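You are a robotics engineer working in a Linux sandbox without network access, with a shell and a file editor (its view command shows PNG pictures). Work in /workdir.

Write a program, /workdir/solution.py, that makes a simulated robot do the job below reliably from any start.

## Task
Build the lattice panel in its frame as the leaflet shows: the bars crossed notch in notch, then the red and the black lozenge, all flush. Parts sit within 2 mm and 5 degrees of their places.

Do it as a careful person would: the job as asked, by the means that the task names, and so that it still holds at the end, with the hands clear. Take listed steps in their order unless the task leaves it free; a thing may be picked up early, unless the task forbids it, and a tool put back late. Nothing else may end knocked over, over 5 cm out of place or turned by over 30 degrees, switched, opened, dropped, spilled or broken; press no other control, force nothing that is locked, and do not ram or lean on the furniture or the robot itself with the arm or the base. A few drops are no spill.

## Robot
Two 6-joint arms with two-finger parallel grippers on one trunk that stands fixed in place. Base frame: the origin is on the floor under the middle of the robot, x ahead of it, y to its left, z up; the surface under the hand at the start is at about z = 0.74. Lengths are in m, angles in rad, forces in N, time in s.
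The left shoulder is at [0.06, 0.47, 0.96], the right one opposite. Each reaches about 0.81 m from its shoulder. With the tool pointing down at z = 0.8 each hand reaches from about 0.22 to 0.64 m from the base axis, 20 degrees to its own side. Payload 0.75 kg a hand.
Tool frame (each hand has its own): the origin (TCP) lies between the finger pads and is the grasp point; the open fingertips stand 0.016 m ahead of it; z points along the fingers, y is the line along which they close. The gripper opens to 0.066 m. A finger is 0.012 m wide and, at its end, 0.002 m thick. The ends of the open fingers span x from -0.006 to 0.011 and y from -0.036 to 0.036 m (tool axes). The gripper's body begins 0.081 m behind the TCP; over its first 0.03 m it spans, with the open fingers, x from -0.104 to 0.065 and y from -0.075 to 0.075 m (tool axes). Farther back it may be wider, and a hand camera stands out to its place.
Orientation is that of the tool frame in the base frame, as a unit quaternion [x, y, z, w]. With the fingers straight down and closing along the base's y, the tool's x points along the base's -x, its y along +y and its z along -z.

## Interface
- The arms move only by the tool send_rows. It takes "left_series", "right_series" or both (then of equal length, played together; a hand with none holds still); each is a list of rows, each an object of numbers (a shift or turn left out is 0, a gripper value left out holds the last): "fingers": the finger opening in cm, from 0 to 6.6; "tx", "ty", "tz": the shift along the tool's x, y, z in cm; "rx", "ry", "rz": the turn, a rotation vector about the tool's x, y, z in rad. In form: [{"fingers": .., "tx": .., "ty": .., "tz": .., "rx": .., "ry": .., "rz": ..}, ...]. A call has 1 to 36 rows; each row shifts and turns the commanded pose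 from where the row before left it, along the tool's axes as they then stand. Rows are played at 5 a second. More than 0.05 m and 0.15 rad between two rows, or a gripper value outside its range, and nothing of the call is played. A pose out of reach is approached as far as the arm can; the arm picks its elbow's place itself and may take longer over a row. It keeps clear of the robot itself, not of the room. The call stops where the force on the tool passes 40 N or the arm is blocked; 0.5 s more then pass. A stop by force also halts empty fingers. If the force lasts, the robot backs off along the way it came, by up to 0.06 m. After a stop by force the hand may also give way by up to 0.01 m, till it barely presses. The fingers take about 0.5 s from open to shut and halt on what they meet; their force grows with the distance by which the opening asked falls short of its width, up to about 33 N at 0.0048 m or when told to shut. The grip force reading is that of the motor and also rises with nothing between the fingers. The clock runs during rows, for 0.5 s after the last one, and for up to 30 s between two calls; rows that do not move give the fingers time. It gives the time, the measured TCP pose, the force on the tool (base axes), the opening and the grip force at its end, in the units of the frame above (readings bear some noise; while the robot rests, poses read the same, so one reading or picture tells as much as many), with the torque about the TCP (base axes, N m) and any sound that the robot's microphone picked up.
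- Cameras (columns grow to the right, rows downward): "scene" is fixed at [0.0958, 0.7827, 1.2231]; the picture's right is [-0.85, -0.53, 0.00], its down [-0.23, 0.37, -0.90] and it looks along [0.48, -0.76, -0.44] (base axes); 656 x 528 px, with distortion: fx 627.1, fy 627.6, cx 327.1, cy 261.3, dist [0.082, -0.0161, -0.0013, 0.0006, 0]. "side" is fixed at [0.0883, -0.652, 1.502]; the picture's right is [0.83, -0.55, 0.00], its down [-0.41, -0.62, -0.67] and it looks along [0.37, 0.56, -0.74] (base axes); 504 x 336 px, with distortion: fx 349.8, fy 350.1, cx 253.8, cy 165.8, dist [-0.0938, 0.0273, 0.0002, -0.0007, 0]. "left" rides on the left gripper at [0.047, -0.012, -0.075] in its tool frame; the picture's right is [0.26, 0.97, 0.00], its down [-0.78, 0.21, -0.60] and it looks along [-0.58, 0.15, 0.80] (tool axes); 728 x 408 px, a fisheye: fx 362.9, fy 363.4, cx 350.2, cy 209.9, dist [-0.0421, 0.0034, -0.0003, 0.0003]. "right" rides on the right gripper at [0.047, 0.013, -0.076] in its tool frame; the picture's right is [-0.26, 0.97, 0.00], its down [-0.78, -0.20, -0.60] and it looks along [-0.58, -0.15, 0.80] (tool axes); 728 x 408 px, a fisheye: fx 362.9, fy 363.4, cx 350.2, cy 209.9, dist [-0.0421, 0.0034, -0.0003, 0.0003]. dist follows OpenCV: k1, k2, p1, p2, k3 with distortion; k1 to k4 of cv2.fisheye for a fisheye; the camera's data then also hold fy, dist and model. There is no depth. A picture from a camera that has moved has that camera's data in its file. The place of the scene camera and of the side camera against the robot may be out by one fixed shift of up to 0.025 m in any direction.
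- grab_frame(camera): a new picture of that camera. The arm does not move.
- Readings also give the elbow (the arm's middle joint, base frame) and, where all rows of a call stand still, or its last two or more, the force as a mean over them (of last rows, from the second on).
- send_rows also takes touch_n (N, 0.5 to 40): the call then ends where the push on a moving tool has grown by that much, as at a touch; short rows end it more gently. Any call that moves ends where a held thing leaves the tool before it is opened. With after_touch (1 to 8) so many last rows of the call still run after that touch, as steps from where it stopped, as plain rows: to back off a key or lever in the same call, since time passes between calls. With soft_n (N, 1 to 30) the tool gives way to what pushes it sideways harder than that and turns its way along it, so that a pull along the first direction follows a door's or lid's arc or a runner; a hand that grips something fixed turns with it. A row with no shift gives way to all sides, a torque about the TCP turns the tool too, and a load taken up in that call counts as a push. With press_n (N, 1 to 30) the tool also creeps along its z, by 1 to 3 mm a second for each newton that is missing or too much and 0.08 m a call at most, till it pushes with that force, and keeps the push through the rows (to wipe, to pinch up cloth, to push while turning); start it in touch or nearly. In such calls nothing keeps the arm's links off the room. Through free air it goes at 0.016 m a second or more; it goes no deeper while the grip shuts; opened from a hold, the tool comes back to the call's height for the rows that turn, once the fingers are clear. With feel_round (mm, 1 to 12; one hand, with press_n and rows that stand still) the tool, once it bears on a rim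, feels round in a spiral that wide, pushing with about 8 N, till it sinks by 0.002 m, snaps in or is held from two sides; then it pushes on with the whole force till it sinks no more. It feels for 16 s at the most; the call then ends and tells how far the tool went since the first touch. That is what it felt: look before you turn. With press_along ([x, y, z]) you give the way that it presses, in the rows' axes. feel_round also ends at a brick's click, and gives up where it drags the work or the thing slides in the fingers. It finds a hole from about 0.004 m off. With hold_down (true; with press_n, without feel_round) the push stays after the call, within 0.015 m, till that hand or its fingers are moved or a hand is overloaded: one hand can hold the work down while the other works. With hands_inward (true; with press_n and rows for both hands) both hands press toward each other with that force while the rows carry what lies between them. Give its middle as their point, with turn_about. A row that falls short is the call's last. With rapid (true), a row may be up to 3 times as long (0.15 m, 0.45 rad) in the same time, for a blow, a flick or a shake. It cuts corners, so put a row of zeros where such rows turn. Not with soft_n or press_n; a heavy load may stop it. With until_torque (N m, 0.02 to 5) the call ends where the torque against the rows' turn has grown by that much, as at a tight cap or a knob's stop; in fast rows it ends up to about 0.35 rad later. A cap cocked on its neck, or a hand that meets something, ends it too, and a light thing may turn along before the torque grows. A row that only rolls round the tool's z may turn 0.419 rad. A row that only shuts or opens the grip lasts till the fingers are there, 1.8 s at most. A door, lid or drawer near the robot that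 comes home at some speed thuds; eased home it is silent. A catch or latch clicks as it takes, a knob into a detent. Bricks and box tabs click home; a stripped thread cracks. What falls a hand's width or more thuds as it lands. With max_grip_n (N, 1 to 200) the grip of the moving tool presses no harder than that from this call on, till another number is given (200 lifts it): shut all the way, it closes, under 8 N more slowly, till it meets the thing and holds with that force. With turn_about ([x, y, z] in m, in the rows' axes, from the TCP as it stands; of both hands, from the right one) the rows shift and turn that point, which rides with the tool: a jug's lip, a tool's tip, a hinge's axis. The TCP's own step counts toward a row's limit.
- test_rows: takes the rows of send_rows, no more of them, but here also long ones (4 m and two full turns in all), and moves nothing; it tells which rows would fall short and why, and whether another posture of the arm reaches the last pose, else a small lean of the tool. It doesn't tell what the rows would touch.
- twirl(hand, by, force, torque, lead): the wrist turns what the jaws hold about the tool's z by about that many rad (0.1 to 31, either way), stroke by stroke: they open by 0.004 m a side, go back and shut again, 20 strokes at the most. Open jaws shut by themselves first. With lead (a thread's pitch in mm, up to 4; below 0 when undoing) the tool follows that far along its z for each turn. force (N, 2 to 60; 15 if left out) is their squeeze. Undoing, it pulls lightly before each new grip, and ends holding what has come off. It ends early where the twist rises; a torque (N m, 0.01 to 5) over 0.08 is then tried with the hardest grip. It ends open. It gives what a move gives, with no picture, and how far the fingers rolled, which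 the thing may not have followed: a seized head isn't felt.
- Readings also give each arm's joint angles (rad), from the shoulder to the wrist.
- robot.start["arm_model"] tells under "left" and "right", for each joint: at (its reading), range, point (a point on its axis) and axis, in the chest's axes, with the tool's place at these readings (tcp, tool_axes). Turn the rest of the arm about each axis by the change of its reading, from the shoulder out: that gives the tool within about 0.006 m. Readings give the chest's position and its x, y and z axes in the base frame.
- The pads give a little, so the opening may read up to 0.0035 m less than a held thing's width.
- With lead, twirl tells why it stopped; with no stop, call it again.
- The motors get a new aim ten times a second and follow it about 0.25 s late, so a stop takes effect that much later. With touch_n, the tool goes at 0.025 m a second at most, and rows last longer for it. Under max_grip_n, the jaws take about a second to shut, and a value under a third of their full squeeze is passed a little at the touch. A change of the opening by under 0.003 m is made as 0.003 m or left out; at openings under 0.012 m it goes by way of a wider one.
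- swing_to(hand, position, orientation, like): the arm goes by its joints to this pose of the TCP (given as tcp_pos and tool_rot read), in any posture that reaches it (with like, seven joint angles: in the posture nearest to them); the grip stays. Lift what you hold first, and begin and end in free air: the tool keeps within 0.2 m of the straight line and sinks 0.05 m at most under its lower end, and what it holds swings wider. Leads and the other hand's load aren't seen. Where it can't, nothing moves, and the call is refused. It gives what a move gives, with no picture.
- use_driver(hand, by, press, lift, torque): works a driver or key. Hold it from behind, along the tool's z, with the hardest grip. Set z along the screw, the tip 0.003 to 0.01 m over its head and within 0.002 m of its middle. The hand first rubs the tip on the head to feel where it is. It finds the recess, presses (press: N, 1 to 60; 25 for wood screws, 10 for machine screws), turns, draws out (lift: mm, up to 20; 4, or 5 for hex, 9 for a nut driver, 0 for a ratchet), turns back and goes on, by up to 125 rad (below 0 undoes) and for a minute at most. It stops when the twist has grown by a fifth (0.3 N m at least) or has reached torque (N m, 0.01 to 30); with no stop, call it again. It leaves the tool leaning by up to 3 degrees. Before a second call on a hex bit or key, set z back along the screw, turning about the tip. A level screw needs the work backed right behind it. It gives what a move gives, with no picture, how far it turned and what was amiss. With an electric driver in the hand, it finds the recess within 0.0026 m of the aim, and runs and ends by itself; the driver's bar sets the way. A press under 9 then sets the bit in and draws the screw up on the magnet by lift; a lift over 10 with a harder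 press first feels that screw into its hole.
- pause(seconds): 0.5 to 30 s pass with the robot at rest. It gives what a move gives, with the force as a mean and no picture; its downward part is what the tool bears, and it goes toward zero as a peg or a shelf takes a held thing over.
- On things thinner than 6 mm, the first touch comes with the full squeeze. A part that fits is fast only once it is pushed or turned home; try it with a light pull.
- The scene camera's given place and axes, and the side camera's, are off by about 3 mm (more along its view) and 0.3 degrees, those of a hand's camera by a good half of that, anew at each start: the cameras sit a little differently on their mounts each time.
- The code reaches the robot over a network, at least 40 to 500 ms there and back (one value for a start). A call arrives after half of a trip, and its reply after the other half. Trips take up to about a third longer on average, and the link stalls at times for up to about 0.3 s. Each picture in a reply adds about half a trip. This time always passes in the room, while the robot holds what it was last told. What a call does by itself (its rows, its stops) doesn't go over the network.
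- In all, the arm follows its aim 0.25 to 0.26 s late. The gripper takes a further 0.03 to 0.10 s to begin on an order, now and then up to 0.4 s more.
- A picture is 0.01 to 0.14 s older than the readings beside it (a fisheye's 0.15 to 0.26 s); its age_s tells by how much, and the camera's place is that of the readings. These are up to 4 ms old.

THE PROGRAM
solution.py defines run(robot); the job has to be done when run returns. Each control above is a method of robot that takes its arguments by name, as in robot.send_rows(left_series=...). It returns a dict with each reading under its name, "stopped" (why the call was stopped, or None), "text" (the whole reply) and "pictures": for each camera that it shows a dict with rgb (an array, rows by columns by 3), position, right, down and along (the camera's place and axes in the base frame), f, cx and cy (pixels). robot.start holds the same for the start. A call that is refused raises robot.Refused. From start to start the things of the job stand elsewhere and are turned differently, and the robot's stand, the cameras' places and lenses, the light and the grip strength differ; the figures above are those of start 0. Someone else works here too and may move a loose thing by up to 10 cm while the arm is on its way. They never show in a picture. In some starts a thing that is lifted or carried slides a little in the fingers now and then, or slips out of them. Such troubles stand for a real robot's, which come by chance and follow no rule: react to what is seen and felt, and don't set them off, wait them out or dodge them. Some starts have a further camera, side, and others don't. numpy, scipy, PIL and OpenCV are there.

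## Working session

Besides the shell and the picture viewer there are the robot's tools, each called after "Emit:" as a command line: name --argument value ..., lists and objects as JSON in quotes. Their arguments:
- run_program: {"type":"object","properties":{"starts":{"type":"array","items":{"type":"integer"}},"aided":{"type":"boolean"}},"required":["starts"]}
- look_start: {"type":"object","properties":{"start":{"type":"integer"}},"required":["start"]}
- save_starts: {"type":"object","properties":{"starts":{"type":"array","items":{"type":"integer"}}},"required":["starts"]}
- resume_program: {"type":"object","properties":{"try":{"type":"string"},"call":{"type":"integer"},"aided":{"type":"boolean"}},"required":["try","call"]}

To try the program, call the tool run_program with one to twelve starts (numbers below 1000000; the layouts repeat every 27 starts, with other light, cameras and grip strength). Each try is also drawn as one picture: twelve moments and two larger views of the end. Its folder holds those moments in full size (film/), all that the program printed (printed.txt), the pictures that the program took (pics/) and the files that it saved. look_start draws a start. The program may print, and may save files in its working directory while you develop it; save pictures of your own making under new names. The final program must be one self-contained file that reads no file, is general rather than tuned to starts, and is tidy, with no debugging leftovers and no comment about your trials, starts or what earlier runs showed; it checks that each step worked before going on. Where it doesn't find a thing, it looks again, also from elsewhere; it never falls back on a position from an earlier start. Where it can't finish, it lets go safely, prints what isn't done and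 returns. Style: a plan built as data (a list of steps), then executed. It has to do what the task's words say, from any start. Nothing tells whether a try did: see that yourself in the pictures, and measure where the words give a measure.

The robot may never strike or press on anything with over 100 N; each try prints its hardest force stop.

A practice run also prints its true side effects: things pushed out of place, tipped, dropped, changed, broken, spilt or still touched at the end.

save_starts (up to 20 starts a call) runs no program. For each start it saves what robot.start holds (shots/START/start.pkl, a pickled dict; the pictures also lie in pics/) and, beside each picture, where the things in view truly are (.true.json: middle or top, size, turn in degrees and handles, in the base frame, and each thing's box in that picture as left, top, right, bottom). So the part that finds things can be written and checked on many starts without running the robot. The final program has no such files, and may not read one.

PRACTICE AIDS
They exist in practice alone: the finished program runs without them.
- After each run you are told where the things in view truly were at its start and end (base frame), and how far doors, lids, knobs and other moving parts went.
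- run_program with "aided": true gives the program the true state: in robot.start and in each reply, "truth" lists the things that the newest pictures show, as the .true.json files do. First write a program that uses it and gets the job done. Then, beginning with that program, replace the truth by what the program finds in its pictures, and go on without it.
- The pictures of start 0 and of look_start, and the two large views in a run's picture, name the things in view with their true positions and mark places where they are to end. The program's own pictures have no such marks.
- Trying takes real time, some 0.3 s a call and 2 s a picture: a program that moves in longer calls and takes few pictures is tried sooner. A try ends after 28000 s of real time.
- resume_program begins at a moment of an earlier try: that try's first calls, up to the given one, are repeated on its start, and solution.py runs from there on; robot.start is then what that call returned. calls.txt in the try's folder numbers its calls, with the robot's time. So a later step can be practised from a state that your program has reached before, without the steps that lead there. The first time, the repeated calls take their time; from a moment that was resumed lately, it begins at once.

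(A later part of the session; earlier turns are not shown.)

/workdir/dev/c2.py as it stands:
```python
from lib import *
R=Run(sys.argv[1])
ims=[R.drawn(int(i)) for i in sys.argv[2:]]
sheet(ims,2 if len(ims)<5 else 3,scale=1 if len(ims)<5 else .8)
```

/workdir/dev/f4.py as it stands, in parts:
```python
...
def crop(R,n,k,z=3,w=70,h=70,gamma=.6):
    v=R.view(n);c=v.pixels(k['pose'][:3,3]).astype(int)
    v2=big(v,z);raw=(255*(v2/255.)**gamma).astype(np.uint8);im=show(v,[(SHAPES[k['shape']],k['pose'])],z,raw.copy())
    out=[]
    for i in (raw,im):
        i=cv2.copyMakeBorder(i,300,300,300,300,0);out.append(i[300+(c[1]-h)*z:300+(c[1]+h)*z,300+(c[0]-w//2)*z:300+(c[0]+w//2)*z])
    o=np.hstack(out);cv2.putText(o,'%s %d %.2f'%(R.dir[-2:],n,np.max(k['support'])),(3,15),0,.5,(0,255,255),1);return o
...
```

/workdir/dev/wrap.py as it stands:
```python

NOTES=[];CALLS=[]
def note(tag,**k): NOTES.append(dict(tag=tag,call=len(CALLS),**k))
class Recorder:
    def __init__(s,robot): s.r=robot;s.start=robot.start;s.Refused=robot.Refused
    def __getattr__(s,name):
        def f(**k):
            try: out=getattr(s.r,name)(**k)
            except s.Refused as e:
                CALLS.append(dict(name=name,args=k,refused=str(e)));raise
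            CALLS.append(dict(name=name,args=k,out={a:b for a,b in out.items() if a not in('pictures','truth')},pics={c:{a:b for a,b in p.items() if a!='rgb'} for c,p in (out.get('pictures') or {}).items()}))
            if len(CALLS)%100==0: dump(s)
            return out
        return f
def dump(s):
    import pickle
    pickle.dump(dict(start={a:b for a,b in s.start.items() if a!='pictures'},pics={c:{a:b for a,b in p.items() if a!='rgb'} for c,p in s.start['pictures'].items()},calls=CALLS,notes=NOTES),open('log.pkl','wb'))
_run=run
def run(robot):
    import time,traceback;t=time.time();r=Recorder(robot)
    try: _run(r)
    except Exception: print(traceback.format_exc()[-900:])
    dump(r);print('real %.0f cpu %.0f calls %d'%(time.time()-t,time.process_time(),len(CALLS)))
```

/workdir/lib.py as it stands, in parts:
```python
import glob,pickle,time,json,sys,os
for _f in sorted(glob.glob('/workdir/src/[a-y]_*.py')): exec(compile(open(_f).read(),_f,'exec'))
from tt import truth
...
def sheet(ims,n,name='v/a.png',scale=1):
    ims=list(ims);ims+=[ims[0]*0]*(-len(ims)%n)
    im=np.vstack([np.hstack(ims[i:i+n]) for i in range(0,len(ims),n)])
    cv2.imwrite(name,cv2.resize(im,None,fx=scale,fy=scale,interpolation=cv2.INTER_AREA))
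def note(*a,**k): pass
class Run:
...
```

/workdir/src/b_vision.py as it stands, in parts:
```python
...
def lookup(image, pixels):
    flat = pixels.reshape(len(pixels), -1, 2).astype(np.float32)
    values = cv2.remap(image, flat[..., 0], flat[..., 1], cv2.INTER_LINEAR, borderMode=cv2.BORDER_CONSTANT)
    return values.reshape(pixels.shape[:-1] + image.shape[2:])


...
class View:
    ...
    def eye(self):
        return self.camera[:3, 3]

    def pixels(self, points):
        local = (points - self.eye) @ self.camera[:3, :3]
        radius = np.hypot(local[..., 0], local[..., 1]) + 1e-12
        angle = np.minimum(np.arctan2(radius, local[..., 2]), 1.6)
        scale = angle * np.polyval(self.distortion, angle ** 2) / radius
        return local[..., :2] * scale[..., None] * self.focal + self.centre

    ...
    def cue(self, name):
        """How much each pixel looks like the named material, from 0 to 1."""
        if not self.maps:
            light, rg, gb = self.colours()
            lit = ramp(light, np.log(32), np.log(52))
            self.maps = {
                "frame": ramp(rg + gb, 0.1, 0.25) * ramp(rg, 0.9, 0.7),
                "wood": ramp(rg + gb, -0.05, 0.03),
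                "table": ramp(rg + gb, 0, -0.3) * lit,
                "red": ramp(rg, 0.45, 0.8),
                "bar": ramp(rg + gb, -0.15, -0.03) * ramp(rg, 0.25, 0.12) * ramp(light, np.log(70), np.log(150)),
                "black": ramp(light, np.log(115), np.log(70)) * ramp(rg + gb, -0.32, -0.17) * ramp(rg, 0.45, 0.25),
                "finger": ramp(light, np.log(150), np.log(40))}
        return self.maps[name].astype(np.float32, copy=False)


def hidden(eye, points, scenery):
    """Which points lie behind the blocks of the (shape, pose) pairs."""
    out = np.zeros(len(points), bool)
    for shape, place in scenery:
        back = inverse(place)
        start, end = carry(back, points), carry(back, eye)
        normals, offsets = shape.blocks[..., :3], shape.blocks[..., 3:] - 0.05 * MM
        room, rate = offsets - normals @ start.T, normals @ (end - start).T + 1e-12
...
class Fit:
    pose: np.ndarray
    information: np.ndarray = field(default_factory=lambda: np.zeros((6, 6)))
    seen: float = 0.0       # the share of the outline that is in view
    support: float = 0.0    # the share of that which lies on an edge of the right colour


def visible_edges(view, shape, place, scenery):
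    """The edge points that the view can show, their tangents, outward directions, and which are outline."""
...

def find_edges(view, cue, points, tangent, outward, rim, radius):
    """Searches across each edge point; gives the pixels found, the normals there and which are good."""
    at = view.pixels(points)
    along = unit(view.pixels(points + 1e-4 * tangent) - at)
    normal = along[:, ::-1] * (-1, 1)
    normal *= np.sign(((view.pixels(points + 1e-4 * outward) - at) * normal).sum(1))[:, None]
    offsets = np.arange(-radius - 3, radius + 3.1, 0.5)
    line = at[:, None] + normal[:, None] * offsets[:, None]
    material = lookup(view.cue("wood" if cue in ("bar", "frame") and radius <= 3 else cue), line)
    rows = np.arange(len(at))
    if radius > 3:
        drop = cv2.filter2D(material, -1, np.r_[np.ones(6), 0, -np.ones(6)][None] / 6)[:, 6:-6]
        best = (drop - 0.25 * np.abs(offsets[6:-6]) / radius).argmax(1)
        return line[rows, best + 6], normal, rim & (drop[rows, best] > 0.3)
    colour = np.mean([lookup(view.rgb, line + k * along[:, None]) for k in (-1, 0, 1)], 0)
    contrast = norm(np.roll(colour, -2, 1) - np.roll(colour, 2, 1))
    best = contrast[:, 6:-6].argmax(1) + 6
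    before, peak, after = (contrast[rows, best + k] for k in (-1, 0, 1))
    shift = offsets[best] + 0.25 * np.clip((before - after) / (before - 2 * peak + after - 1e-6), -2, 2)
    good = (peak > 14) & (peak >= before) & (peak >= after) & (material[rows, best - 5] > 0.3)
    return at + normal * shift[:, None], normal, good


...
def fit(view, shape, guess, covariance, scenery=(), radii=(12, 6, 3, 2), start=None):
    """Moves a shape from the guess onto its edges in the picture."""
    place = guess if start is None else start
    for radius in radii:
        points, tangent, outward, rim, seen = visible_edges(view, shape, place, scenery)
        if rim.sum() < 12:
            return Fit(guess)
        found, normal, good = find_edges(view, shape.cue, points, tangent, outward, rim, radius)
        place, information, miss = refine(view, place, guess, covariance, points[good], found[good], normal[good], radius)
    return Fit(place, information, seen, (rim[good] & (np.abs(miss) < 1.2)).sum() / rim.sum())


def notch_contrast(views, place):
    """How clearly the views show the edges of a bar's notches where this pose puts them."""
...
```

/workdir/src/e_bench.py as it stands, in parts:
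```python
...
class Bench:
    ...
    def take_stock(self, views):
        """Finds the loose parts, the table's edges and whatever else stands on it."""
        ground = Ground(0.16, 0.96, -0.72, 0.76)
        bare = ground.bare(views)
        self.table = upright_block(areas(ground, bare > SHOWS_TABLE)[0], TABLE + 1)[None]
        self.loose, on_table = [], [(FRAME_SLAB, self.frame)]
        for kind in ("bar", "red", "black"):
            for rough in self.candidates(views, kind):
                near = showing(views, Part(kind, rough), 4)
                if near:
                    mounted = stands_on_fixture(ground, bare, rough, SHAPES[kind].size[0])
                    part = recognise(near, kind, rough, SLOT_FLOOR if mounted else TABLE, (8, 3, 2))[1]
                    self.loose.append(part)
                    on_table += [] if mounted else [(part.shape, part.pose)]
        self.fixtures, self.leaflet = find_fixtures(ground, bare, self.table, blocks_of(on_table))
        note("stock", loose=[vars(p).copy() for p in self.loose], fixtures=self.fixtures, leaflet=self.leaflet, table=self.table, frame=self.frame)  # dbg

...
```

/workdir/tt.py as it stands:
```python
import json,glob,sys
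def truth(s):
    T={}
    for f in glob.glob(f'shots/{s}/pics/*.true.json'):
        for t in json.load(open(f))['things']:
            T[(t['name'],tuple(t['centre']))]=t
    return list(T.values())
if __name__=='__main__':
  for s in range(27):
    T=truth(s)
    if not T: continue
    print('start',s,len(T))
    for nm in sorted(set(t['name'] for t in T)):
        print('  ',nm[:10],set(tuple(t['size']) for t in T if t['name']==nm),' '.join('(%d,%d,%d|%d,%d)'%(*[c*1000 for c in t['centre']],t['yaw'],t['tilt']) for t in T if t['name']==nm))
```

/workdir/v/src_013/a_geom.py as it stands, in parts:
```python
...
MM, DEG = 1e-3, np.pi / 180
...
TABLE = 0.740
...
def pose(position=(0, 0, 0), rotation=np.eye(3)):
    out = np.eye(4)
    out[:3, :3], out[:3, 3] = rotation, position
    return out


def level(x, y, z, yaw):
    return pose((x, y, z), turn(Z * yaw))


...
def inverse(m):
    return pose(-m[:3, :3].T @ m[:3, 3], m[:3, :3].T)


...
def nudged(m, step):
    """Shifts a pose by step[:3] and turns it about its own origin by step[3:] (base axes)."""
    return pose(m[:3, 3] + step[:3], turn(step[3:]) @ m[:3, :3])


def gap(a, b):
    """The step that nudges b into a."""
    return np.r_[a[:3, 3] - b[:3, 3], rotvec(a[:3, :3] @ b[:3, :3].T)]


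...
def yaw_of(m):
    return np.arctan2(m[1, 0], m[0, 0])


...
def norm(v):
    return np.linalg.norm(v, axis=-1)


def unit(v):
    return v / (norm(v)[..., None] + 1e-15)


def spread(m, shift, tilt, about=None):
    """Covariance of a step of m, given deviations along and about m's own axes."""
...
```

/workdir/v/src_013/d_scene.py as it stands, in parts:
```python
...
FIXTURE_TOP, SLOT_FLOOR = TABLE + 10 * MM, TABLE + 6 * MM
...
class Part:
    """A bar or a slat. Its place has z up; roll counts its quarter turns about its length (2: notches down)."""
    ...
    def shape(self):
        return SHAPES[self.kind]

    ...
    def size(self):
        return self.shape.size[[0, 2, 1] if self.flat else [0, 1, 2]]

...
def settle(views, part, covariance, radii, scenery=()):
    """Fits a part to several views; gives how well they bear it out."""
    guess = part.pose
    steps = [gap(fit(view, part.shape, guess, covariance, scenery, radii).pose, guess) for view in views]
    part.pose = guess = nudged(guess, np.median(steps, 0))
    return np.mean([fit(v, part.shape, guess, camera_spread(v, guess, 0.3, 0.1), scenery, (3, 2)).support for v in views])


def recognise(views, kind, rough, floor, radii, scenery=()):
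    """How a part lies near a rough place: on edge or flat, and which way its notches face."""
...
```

```bash
cd /workdir && ./r dev/l1.py 013_start13 99 240 | grep -A1 pick | cut -c1-100; ./r dev/l1.py 013_start13 43 43 | grep stock | cut -c1-180; ./r dev/c2.py 013_start13 $(./r dev/l1.py 013_start13 99 240 | grep loose | cut -d' ' -f1 | head -4)
```

```text
99 0s pick left bar (462 375 756|167) tip [-29.  -0.   2.] lean 19 cost 2.2 open 23
101 0s loose sup 0.99 score 0.95 [-0.8  0.4 -0.1  0.1 -0.   0.1] (2, 2)
--
116 0s pick left bar (455 341 756|167) tip [29.  0.  2.] lean 0 cost 0.0 open 23
118 0s loose sup 1.00 score 0.98 [ 3.1 -0.8 -0.3  0.2 -0.1 -0. ] (2, 2)
--
157 282s pick left bar (604 600 750|15) tip [-29.   0.   2.] lean 0 cost 0.0 open 23
159 0s loose sup 0.99 score 0.97 [ 3.   0.3  0.1  0.1 -0.   0.1] (2, 2)
--
198 366s pick left bar (506 579 750|15) tip [-29.   0.   2.] lean 5 cost 0.0 open 23
200 0s loose sup 0.99 score 0.96 [-5.5 -1.4 -0.2  0.3  0.   0.3] (2, 2)
--
238 448s pick left bar (604 601 750|15) tip [-29.  -0.   2.] lean 5 cost 0.0 open 23
240 0s loose sup 0.99 score 0.96 [-4.1 -1.8 -0.1  0.1 -0.   0.1] (2, 2)
43 0s stock bar2(455 341 756|167) bar2(462 375 756|167) bar0(432 241 755|167) bar0(439 274 755|167) bar2(470 408 756|167) bar0(448 308 756|167) red0(337 -192 749|69) red0(443 -512 
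```

View /workdir/v/a.png

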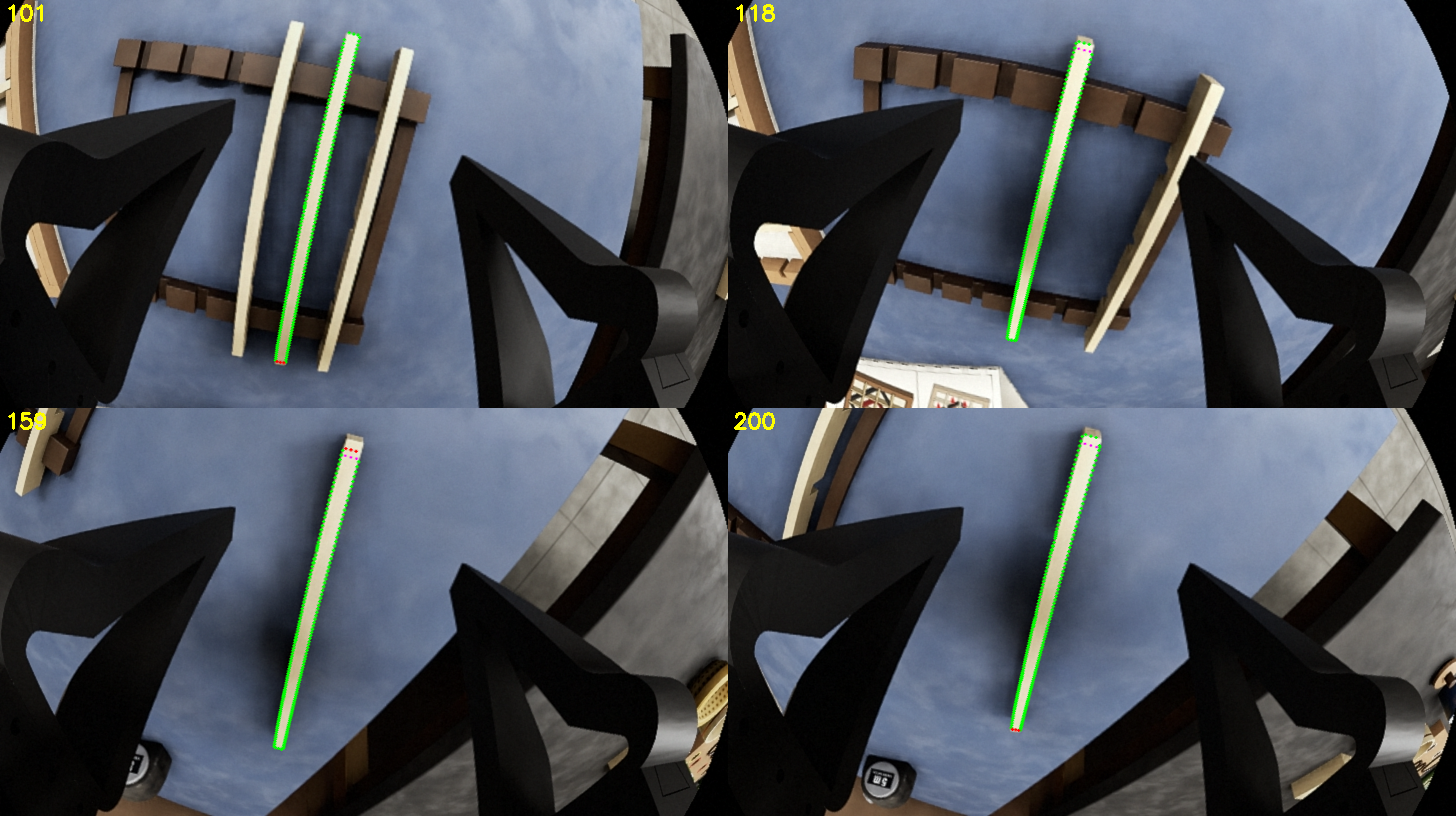

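```bash
cd /workdir && cat > dev/ed.py <<'E'
def sub(f,a,b,c=1):
    f='/workdir/src/'+{'a':'a_geom','b':'b_vision','c':'c_arm','d':'d_scene','e':'e_bench','f':'f_routes','g':'g_skills','z':'z_main'}.get(f,f)+'.py'
    s=open(f).read();assert s.count(a)>=1,(f,a[:60]);assert c==0 or s.count(a)==1,('many',a[:60]);open(f,'w').write(s.replace(a,b))
def redef(f,name,text,indent=''):
    "replace a whole def (or class) by text"
    import re
    f='/workdir/src/'+{'a':'a_geom','b':'b_vision','c':'c_arm','d':'d_scene','e':'e_bench','f':'f_routes','g':'g_skills','z':'z_main'}.get(f,f)+'.py'
    L=open(f).read().split('\n');i=[k for k,l in enumerate(L) if re.match(indent+r'(def|class) '+name+r'\b',l)];assert len(i)==1,(name,i);i=i[0]
    j=i+1
    while j<len(L) and (not L[j].strip() or L[j].startswith(indent+' ')): j+=1
    while not L[j-1].strip(): j-=1
    if text.strip(): L[i:j]=text.strip('\n').split('\n')
    else:
        while j<len(L) and not L[j].strip(): j+=1
        L[i:j]=[]
    open(f,'w').write('\n'.join(L))
E
python3 - <<'E'
from dev.ed import *
sub('b','''    good = (peak > 14) & (peak >= before)''','''    least = np.minimum(14, 5 + 0.06 * norm(colour[rows, best]))
    good = (peak > least) & (peak >= before)''')
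sub('b','''    return Fit(place, information, seen, (rim[good] & (np.abs(miss) < 1.2)).sum() / rim.sum())
''','''    near = np.abs(miss) < np.maximum(1.2, 0.55 * MM * view.focal[0] / norm(points[good] - view.eye))
    return Fit(place, information, seen, (rim[good] & near).sum() / rim.sum(), near.sum() / len(points))


def slid_to_ends(views, shape, place, scenery):
    """The pose, shifted along its length to where the views best show the edges that run across it."""
    shifts, score = np.arange(-12, 12.1, 0.5)[:, None] * MM * place[:3, 0], np.zeros(49)
    for view in views:
        points, tangent, _, _, _ = visible_edges(view, shape, place, scenery)
        across = np.abs(tangent @ place[:3, 0]) < 0.5
        if across.any():
            points = points[across, None] + shifts
            at = view.pixels(points)
            normal = unit(view.pixels(points + 1e-4 * tangent[across, None]) - at)[..., ::-1] * (-1, 1)
            for width in (1, 2):
                contrast = norm(lookup(view.rgb, at + width * normal).astype(float) - lookup(view.rgb, at - width * normal))
                score += np.sqrt(contrast).sum(0)
    return pose(shifts[(score * (1 - 5 * norm(shifts)) - norm(shifts)).argmax()]) @ place
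''')
sub('b','''    support: float = 0.0    # the share of that which lies on an edge of the right colour
''','''    support: float = 0.0    # the share of that which lies on an edge of the right colour
    detail: float = 0.0     # the same share among all its edges in view, inner ones too
''')
sub('d','''    part.pose = guess = nudged(guess, np.median(steps, 0))
''','''    guess = nudged(guess, np.median(steps, 0))
    part.pose = guess = slid_to_ends(views, part.shape, guess, scenery) if part.kind == "bar" else guess
''')
E
cat > dev/f7.py <<'E'
from lib import *
np.set_printoptions(precision=1)
for s in (11,13,16,18,15,6):
    R=Run(f'013_start{s}');out=[];out2=[]
    for k in R.notes:
        if k['tag']=='pick': p=k
        if k['tag']=='loose':
            v=R.view(k['call']);res=[]
            fl=SLOT_FLOOR if p['place'][2,3]>.752 else TABLE
            for d in ((0,5,-5) if k['shape']=='bar' else (0,)):
                sup,part=recognise([v],k['shape'],p['place']@pose(X*d*MM),fl,(14,7,3,2));res.append((inverse(p['place'])@part.place)[0,3]/MM)
            if k['shape']=='bar': out.append('%s[%.1f]'%(np.array(res),(inverse(p['place'])@k['pose'])[0,3]/MM))
            elif k['shape']=='black': out2.append('%.2f>%.2f%s'%(k['support'],sup,'F'*part.flat))
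    print(s,*out);print('    ',*out2)
E
./r dev/f7.py
```

```text
11 [1.5 1.6 1.4][1.5] [-0.1 -0.4 -0.1][-0.1] [ 0.  -0.3 -0.1][0.0] [ 0.2  0.4 -0.2][0.2] [0.3 0.1 0.3][0.3] [-0.1 -0.1 -0.2][-0.1]
     0.92>0.76 0.70>1.00 0.78>0.78 1.00>0.98 1.00>0.98 0.92>0.96 0.85>0.83 1.00>1.00 0.78>0.90 0.83>0.77
13 [-1.  -1.3 -1.1][-1.0] [0.6 0.6 0.2][0.6] [-0.1  0.1 -0.1][-3.6] [0.4 0.4 0.5][0.9] [ 0.1  0.2 -0.2][-3.2] [-5.  -5.3 -5.2][3.0] [-5.5 -5.8 -5.7][-5.7] [ -4.4  -4.  -13.3][-4.4] [2.  2.1 1.9][2.0] [ 0.1  0.1 -0.3][0.1] [-0.9 -0.9 -4.6][-0.9]
     0.48>0.69 0.65>0.46 0.52>0.75 0.85>0.06 0.55>0.60 0.38>0.75 0.70>1.00 1.00>0.98 0.31>0.73 0.34>0.44 0.38>0.62 0.27>0.73
16 [-1.7 -1.7 -2. ][-1.7] [-1.7 -1.9 -1.8][-1.7] [-0.9 -0.8 -1. ][-0.9] [-0.2 -0.4 -0.4][-0.2] [0.6 0.5 0.6][0.6] [-2.4 -2.3 -2.5][-2.4] [-2.1 -2.5 -2.2][-2.1]
     0.85>0.53 0.51>0.85 0.77>0.91 0.74>0.75 0.70>0.58 0.66>0.81 0.75>0.73 0.97>0.97 0.61>0.54
18 [-0.4 -0.5 -0.5][-0.4] [-0.8 -0.7 -0.8][-0.8] [-0.3 -0.6 -0.2][-0.3] [-2.3 -2.2 -2.1][-1.8] [-1.1 -1.  -1.1][-1.0] [-1.4 -1.5 -1.5][-5.0]
     0.85>0.75 0.45>0.75 0.74>0.68 0.94>1.00 0.50>0.84 0.78>0.82 0.88>0.88 0.26>0.85 1.00>1.00 0.73>0.83
15 [-0.1 -0.4 -0.6][-0.2] [ 0.  -0.1  0.3][0.0] [-0.7 -0.4 -0.5][-0.2] [-0.4 -0.3 -0.4][-0.4]
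    
6 [0.7 0.5 0.5][0.7] [0.5 0.4 0.4][0.5] [-1.2 -0.7 -1.2][-0.8] [-0.2 -0.  -0.3][0.5]
    
```

```bash
cd /workdir && python3 - <<'E'
from dev.ed import *
sub('d','''    guess = nudged(guess, np.median(steps, 0))
    part.pose = guess = slid_to_ends(views, part.shape, guess, scenery) if part.kind == "bar" else guess
''','''    step = np.median(steps, 0)
    if part.kind == "bar":
        step[:3] -= guess[:3, 0] * (step[:3] @ guess[:3, 0])
        part.pose = guess = slid_to_ends(views, part.shape, nudged(guess, step), scenery)
    else:
        part.pose = guess = nudged(guess, step)
''')
E
cat > dev/f8.py <<'E'
from dev.f4 import *
ims=[]
for s in (13,16):
    R=Run(f'013_start{s}')
    for k in R.notes:
        if k['tag']=='pick': p=k
        if k['tag']=='loose' and k['shape']=='black':
            v=R.view(k['call']);fl=SLOT_FLOOR if p['place'][2,3]>.752 else TABLE
            sup,part=recognise([v],k['shape'],p['place'],fl,(14,7,3,2))
            if sup<.62: ims.append(crop(R,k['call'],dict(k,pose=part.pose,support=sup),3,70,75))
sheet(ims[:8],4)
E
./r dev/f7.py | grep '\[' ; ./r dev/f8.py
```

```text
11 [1.5 1.5 1.5][1.5] [-0. -0. -0.][-0.1] [-0. -0. -0.][0.0] [0. 0. 0.][0.2] [-0.   0.5 -0. ][0.3] [-0. -0. -0.][-0.1]
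13 [-1. -1. -1.][-1.0] [0.5 0.5 0.5][0.6] [0. 0. 0.][-3.6] [0.5 0.5 0.5][0.9] [0. 0. 0.][-3.2] [-5. -5. -5.][3.0] [-9.5 -5.5 -5.5][-5.7] [ -4.   -4.  -13.5][-4.4] [2. 2. 2.][2.0] [-0.  0. -0.][0.1] [-1.  -1.  -4.5][-0.9]
16 [-2.  -1.5 -2. ][-1.7] [-2.  -1.5 -2. ][-1.7] [-1. -1. -1.][-0.9] [-0.   0.  -0.5][-0.2] [0.5 0.5 0.5][0.6] [-2.  -2.  -2.5][-2.4] [-2. -2. -2.][-2.1]
18 [-0.5 -0.5 -0.5][-0.4] [-1. -1. -1.][-0.8] [-0.5 -0.5 -0.5][-0.3] [-2. -2. -2.][-1.8] [-1.  -1.  -1.5][-1.0] [-1.5 -1.5 -1.5][-5.0]
15 [-0.5  0.  -0.5][-0.2] [-0. -0. -0.][0.0] [-0.5 -0.5 -0.5][-0.2] [-0.5  0.  -0.5][-0.4]
6 [0.5 0.5 0.5][0.7] [0.5 0.5 0.5][0.5] [-1. -1. -1.][-0.8] [-0.  -0.  -0.5][0.5]
```

View /workdir/v/a.png

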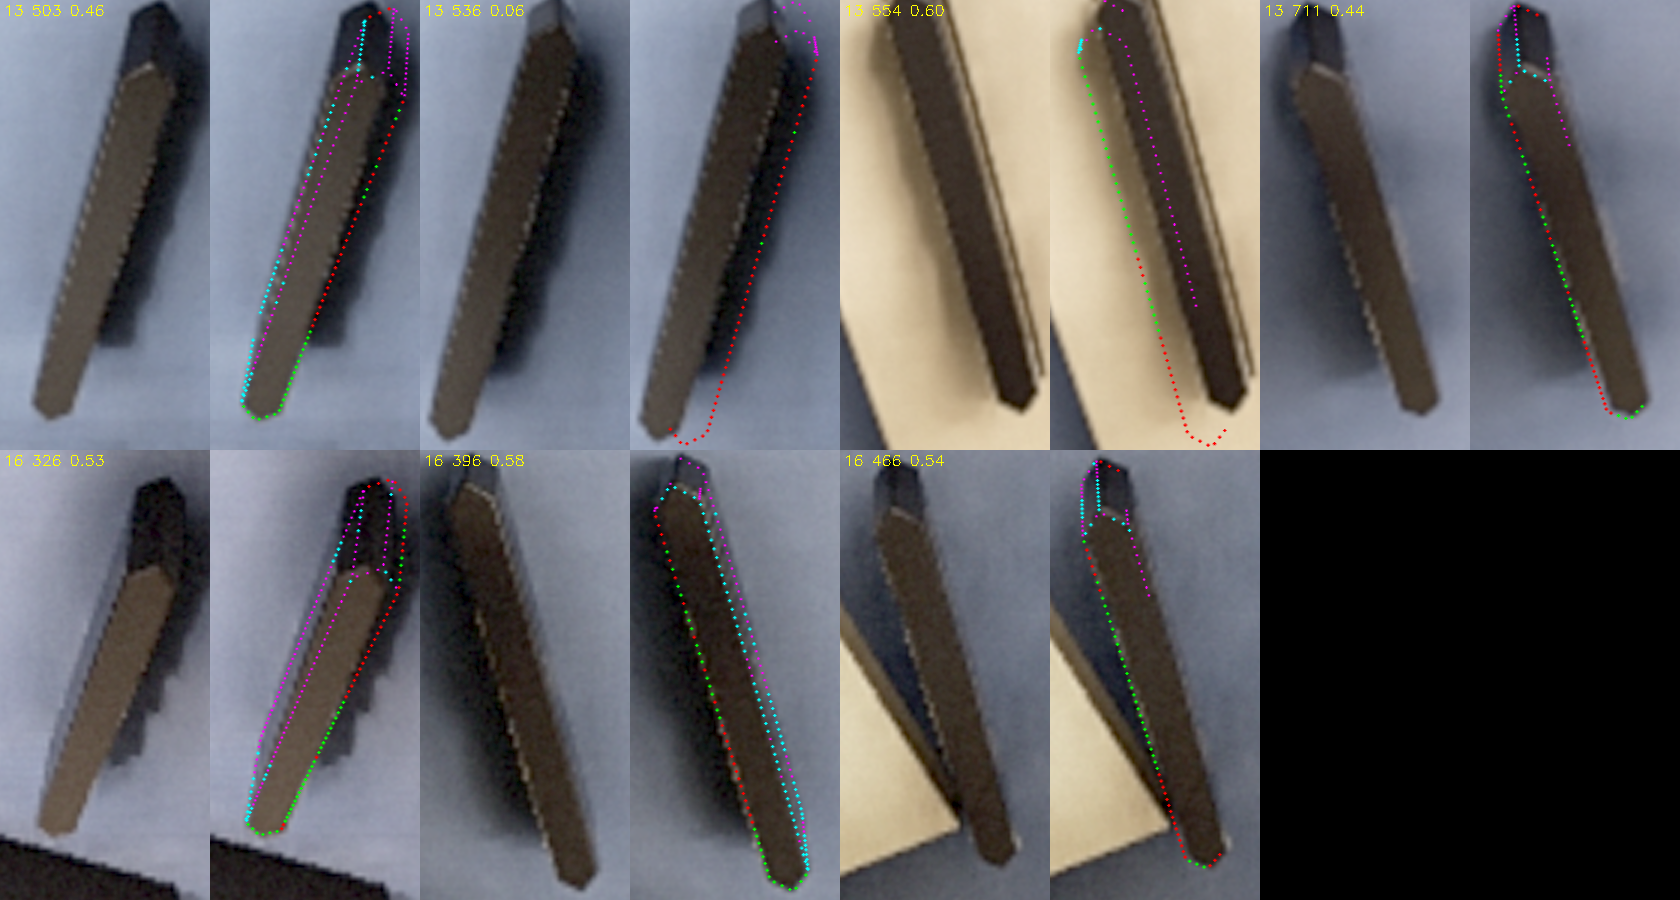

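```bash
cd /workdir && python3 - <<'E'
from dev.ed import *
redef('b','slid_to_ends','''
def edge_scores(views, shape, place, steps, scenery, width):
    """How well the views show the shape's edges, from 0 to 1, after each of these small steps from the place."""
    total, count = np.zeros(len(steps)), 8
    for view in views:
        points, tangent, outward, rim, _ = visible_edges(view, shape, place, scenery)
        if len(points):
            at, normal = edge_normals(view, points, tangent, outward)
            slope = np.stack([view.pixels(points + 1e-4 * axis) - at for axis in (X, Y, Z)], 2) / 1e-4
            jacobian = np.dstack([slope, np.cross((points - place[:3, 3])[:, None], slope)]).astype(np.float32)
            at = at.astype(np.float32) + np.tensordot(steps.astype(np.float32), jacobian, (1, 2))
            across = (width * normal).astype(np.float32)
            inside, outside = (lookup(view.smoothed(shape.cue, width), at + side) for side in (-across, across))
            contrast = np.square(inside - outside) @ np.float32((1, 1, 1, 0))
            weight = np.where(np.abs(tangent @ place[:3, 0]) < 0.5, 4.0 if shape.cue == "bar" else 0.7, 1.0)
            total += (contrast / (contrast + 500) * np.maximum(inside[..., 3], outside[..., 3] * ~rim)) @ weight
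            count += weight.sum()
    return total / count


DRAWS = np.r_[np.zeros((1, 6)), np.random.default_rng(0).normal(size=(900, 6))]


def search(views, shape, guess, covariance, scenery=(), widths=(4, 2.5, 2.5, 1.5, 1.5)):
    """The pose near the guess that the views bear out best, and its score."""
    place, doubt, prior = guess, covariance, np.linalg.inv(covariance)
    for width in widths:
        steps = DRAWS @ np.linalg.cholesky(doubt).T
        away = steps + gap(place, guess)
        scores = edge_scores(views, shape, place, steps, scenery, width) - 0.004 * (away @ prior * away).sum(1)
        best = steps[np.argsort(-scores)[:25]]
        place, doubt = nudged(place, best[0]), 1.5 * (best - best[0]).T @ (best - best[0]) / 25 + 0.03 * doubt
    return place, edge_scores(views, shape, place, DRAWS[:1], scenery, 1.5)[0]
''')
sub('b','''def find_edges(view, cue, points, tangent, outward, rim, radius):
    """Searches across each edge point; gives the pixels found, the normals there and which are good."""
    at = view.pixels(points)
    along = unit(view.pixels(points + 1e-4 * tangent) - at)
    normal = along[:, ::-1] * (-1, 1)
    normal *= np.sign(((view.pixels(points + 1e-4 * outward) - at) * normal).sum(1))[:, None]
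''','''def edge_normals(view, points, tangent, outward):
    """Where edge points lie in the picture, and the directions there that lead outward across their edges."""
    at = view.pixels(points)
    normal = unit(view.pixels(points + 1e-4 * tangent) - at)[:, ::-1] * (-1, 1)
    return at, normal * np.sign(((view.pixels(points + 1e-4 * outward) - at) * normal).sum(1))[:, None]


def find_edges(view, cue, points, tangent, outward, rim, radius):
    """Searches across each edge point; gives the pixels found, the normals there and which are good."""
    at, normal = edge_normals(view, points, tangent, outward)
    along = normal[:, ::-1] * (-1, 1)
''')
sub('b','''        return self.maps[name].astype(np.float32, copy=False)
''','''        return self.maps[name].astype(np.float32, copy=False)

    def smoothed(self, name, width):
        """The picture with its shadows lifted and a fourth layer for the named material, blurred for edges this wide."""
        material = self.cue("wood" if name == "bar" else name)
        if (name, width) not in self.maps:
            layers = np.dstack([16 * np.sqrt(self.rgb, dtype=np.float32), self.clear * (0.3 + 0.7 * material)])
            self.maps[name, width] = cv2.GaussianBlur(layers, (0, 0), 0.5 * width)
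        return self.maps[name, width]
''')
redef('d','settle','')
redef('d','recognise','''
def recognise(views, kind, rough, floor, scenery=()):
    """How a part lies near a rough place: on edge or flat, and which way its notches face. Gives a score and the part."""
    options = []
    for roll in range(4 if kind == "bar" else 2):
        part = Part(kind, rough, roll)
        part.place = level(*rough[:2, 3], (FIXTURE_TOP if part.flat and floor > TABLE else floor) + part.size[2] / 2, yaw_of(rough))
        doubt = spread(part.place, (4, 3, 0.5), (0.3, 0.2, 1 if kind == "bar" else 3))
        part.pose, score = search(views, part.shape, part.pose, doubt, scenery)
        options.append((score, part))
    note("options", scores=[o[0] for o in options])  # dbg
    score, part = max(options, key=lambda option: option[0] - option[1].flat * (0.1 if floor > TABLE else 0.03))
    if kind == "bar" and not part.flat:
        up, down = (notch_contrast(views, options[roll][1].pose) for roll in (0, 2))
        score, part = options[0 if up > 1.4 * down else 2]
    return score, part
''')
sub('e','SLOT_FLOOR if mounted else TABLE, (8, 3, 2))[1]','SLOT_FLOOR if mounted else TABLE)[1]')
E
cat > dev/f7.py <<'E'
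from dev.f4 import *
import lib
np.set_printoptions(precision=1)
OPT=[]
lib.note=lambda t,**k:OPT.append(k['scores'])
rng=np.random.default_rng(1);ims=[];t0=time.time()
for s in (11,13,16,18,15,6):
    R=Run(f'013_start{s}');out={'bar':[],'red':[],'black':[]}
    for k in R.notes:
        if k['tag']=='pick': p=k
        if k['tag']=='loose':
            v=R.view(k['call']);res=[]
            fl=SLOT_FLOOR if p['place'][2,3]>.752 else TABLE
            for d in (0,4,-4):
                sup,part=recognise([v],k['shape'],p['place']@level(d*MM,rng.choice([-1,1])*d*.7*MM,0,d*(.2 if k['shape']=='bar' else .8)*DEG),fl);res.append((sup,part,OPT[-1]))
            g=np.array([gap(inverse(res[0][1].place)@r[1].place,np.eye(4)) for r in res]);e=np.ptp(g,0)
            sc=np.array(res[0][2]);fl=k['roll'][0]%2
            bad=e[0]>1.2*MM or e[1]>1*MM or any(r[1].roll!=k['roll'][0] for r in res)
            out[k['shape']].append('%.0f/%.0f'%(sc[fl::2].max()*100,sc[1-fl::2].max()*100)+('!(%.1f,%.1f,%s)'%(e[0]/MM,e[1]/MM,''.join(str(r[1].roll) for r in res)) if bad else ''))
            if k['shape']=='black' and (bad or res[0][0]<.45): ims.append(crop(R,k['call'],dict(k,pose=res[0][1].pose,support=res[0][0]),3,70,75))
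    print(s,*[' '.join(o) for o in out.values()],sep=' | ')
print(time.time()-t0)
if ims: sheet(ims[:8],4)
E
./r dev/f7.py
```

```text
11 | 89/48 92/47 90/46 88/36 87/38 89/37 | 75/35 70/56 83/42 68/56 81/34 72/35!(1.5,0.2,000) | 65/45 78/38 65/50 82/38 76/55 66/29 68/56 79/35 58/56 75/42
13 | 93/45 93/45 92/44 94/38 93/37 91/38 90/36!(4.5,0.1,222) 90/38!(6.1,0.2,222) 89/31 93/32 92/39 | 75/35 79/35 75/35 80/38 78/53 | 66/31!(1.7,0.2,000) 64/35 63/42 70/34 76/37 83/38 76/58 77/37 57/38 59/37!(2.2,5.9,000) 59/23 57/36
16 | 78/44 86/46 88/43 93/41 84/38 89/46 89/39 | 72/34 78/35 75/34 80/37 79/56 84/26 71/60 | 60/51 59/41!(1.3,6.3,000) 62/27 68/45 70/48 69/32 66/52 67/59 54/17
18 | 80/44 90/44 89/47 88/46 89/37 88/38 | 73/55 78/40 75/64 73/58 69/59 | 68/51 66/41 62/46 78/38 71/38 64/60 70/35 65/40 56/56 67/50
15 | 91/48 91/48 84/46 92/46 |  | 
6 | 88/47 92/50 78/61 60/37!(5.0,13.9,330) |  | 
33.74595046043396
```

```bash
cd /workdir && ls -la . src dev | head -100 && wc -l src/* && cat build.sh r
```

```text
.:
total 132
drwxr-xr-x  9 agent agent  4096 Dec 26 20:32 .
drwxr-xr-x 22 root  root   4096 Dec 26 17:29 ..
-rwxr-xr-x  1 agent agent   369 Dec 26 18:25 build.sh
drwxr-xr-x  2 agent agent  4096 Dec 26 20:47 dev
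-rw-r--r--  1 agent agent  3335 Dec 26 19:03 lib.py
drwxr-xr-x  2 agent agent  4096 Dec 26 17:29 pics
-rwxr-xr-x  1 agent agent    85 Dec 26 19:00 r
drwxr-xr-x 41 agent agent  4096 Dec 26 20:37 runs
drwxr-xr-x 35 agent agent  4096 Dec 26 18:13 shots
-rw-r--r--  1 agent agent 76033 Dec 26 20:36 solution.py
drwxr-xr-x  2 agent agent  4096 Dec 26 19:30 src
drwxr-xr-x  3 agent agent  4096 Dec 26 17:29 start0
-rw-r--r--  1 agent agent   571 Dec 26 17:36 tt.py
drwxr-xr-x  3 agent agent  4096 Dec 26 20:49 v

dev:
total 216
drwxr-xr-x 2 agent agent 4096 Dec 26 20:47 .
drwxr-xr-x 9 agent agent 4096 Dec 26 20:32 ..
-rw-r--r-- 1 agent agent  960 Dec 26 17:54 a1.py
-rw-r--r-- 1 agent agent 1137 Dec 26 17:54 a2.py
-rw-r--r-- 1 agent agent 3546 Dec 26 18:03 a3.py
-rw-r--r-- 1 agent agent 1935 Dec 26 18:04 a4.py
-rw-r--r-- 1 agent agent  622 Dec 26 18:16 b1.py
-rw-r--r-- 1 agent agent  449 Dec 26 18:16 b2.py
-rw-r--r-- 1 agent agent 1250 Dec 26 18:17 b3.py
-rw-r--r-- 1 agent agent  944 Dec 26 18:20 b4.py
-rw-r--r-- 1 agent agent 1302 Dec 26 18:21 b5.py
-rw-r--r-- 1 agent agent 1103 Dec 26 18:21 b6.py
-rw-r--r-- 1 agent agent  114 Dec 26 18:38 c1.py
-rw-r--r-- 1 agent agent  145 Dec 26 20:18 c2.py
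-rw-r--r-- 1 agent agent 1272 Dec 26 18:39 c3.py
-rw-r--r-- 1 agent agent  657 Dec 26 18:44 c4.py
-rw-r--r-- 1 agent agent  582 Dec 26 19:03 d1.py
-rw-r--r-- 1 agent agent 1242 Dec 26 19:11 d2.py
-rw-r--r-- 1 agent agent  463 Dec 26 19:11 d3.py
-rw-r--r-- 1 agent agent  896 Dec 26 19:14 d4.py
-rw-r--r-- 1 agent agent 1653 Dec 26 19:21 d5.py
-rw-r--r-- 1 agent agent  643 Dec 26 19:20 d6.py
-rw-r--r-- 1 agent agent  517 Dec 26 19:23 d7.py
-rw-r--r-- 1 agent agent 1326 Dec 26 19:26 d8.py
-rw-r--r-- 1 agent agent  817 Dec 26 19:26 d9.py
-rw-r--r-- 1 agent agent  770 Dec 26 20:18 e1.py
-rw-r--r-- 1 agent agent 1188 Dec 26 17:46 e2.py
-rw-r--r-- 1 agent agent 1375 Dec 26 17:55 e3.py
-rw-r--r-- 1 agent agent  581 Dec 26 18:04 e4.py
-rw-r--r-- 1 agent agent  985 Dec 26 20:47 ed.py
-rw-r--r-- 1 agent agent  678 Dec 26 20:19 f1.py
-rw-r--r-- 1 agent agent 1017 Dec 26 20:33 f2.py
-rw-r--r-- 1 agent agent  535 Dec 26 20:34 f3.py
-rw-r--r-- 1 agent agent  961 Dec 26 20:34 f4.py
-rw-r--r-- 1 agent agent  317 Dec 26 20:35 f5.py
-rw-r--r-- 1 agent agent  964 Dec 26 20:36 f6.py
-rw-r--r-- 1 agent agent 1332 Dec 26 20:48 f7.py
-rw-r--r-- 1 agent agent  449 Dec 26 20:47 f8.py
-rw-r--r-- 1 agent agent  466 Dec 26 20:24 film.py
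-rw-r--r-- 1 agent agent 2786 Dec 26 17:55 k0.py
-rw-r--r-- 1 agent agent 2132 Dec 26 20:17 l1.py
-rw-r--r-- 1 agent agent  600 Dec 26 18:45 mkres.py
-rw-r--r-- 1 agent agent 1175 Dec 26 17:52 plot.py
-rw-r--r-- 1 agent agent  391 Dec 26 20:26 pp.py
-rw-r--r-- 1 agent agent  748 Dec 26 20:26 replay.py
-rw-r--r-- 1 agent agent 1172 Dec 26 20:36 res.py
-rw-r--r-- 1 agent agent 3811 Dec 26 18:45 tmp.py
-rw-r--r-- 1 agent agent 5029 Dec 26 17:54 v0.py
-rw-r--r-- 1 agent agent 1173 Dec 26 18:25 wrap.py
-rw-r--r-- 1 agent agent 3796 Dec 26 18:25 x1.py
-rw-r--r-- 1 agent agent  911 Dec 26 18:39 x2.py
-rw-r--r-- 1 agent agent 2219 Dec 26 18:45 x3.py
-rw-r--r-- 1 agent agent  551 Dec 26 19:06 x4.py

src:
total 108
drwxr-xr-x 2 agent agent  4096 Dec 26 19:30 .
drwxr-xr-x 9 agent agent  4096 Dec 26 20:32 ..
-rw-r--r-- 1 agent agent  4376 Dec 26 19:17 a_geom.py
-rw-r--r-- 1 agent agent 25084 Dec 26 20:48 b_vision.py
-rw-r--r-- 1 agent agent  7249 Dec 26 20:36 c_arm.py
-rw-r--r-- 1 agent agent  6384 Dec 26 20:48 d_scene.py
-rw-r--r-- 1 agent agent  6840 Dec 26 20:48 e_bench.py
-rw-r--r-- 1 agent agent 12329 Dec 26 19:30 f_routes.py
-rw-r--r-- 1 agent agent 14213 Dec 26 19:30 g_skills.py
-rw-r--r-- 1 agent agent  6385 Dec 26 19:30 z_main.py
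  136 src/a_geom.py
  494 src/b_vision.py
  146 src/c_arm.py
  141 src/d_scene.py
  123 src/e_bench.py
  230 src/f_routes.py
  295 src/g_skills.py
  154 src/z_main.py
 1719 total
#!/bin/bash
# build.sh [main.py] : dev build;  build.sh final : tidy build
cd /workdir
if [ "$1" = final ]; then cat src/[a-z]_*.py | grep -v '# dbg$' > solution.py
elif [ -n "$1" ]; then cat src/[a-y]_*.py $1 dev/wrap.py > solution.py
else cat src/[a-z]_*.py dev/wrap.py > solution.py; fi
python3 -c "compile(open('solution.py').read(),'s','exec')"; wc -l solution.py
#!/bin/bash
cd /workdir; rm -f v/a.png; PYTHONPATH=$PYTHONPATH:/workdir python3 "$@"
```

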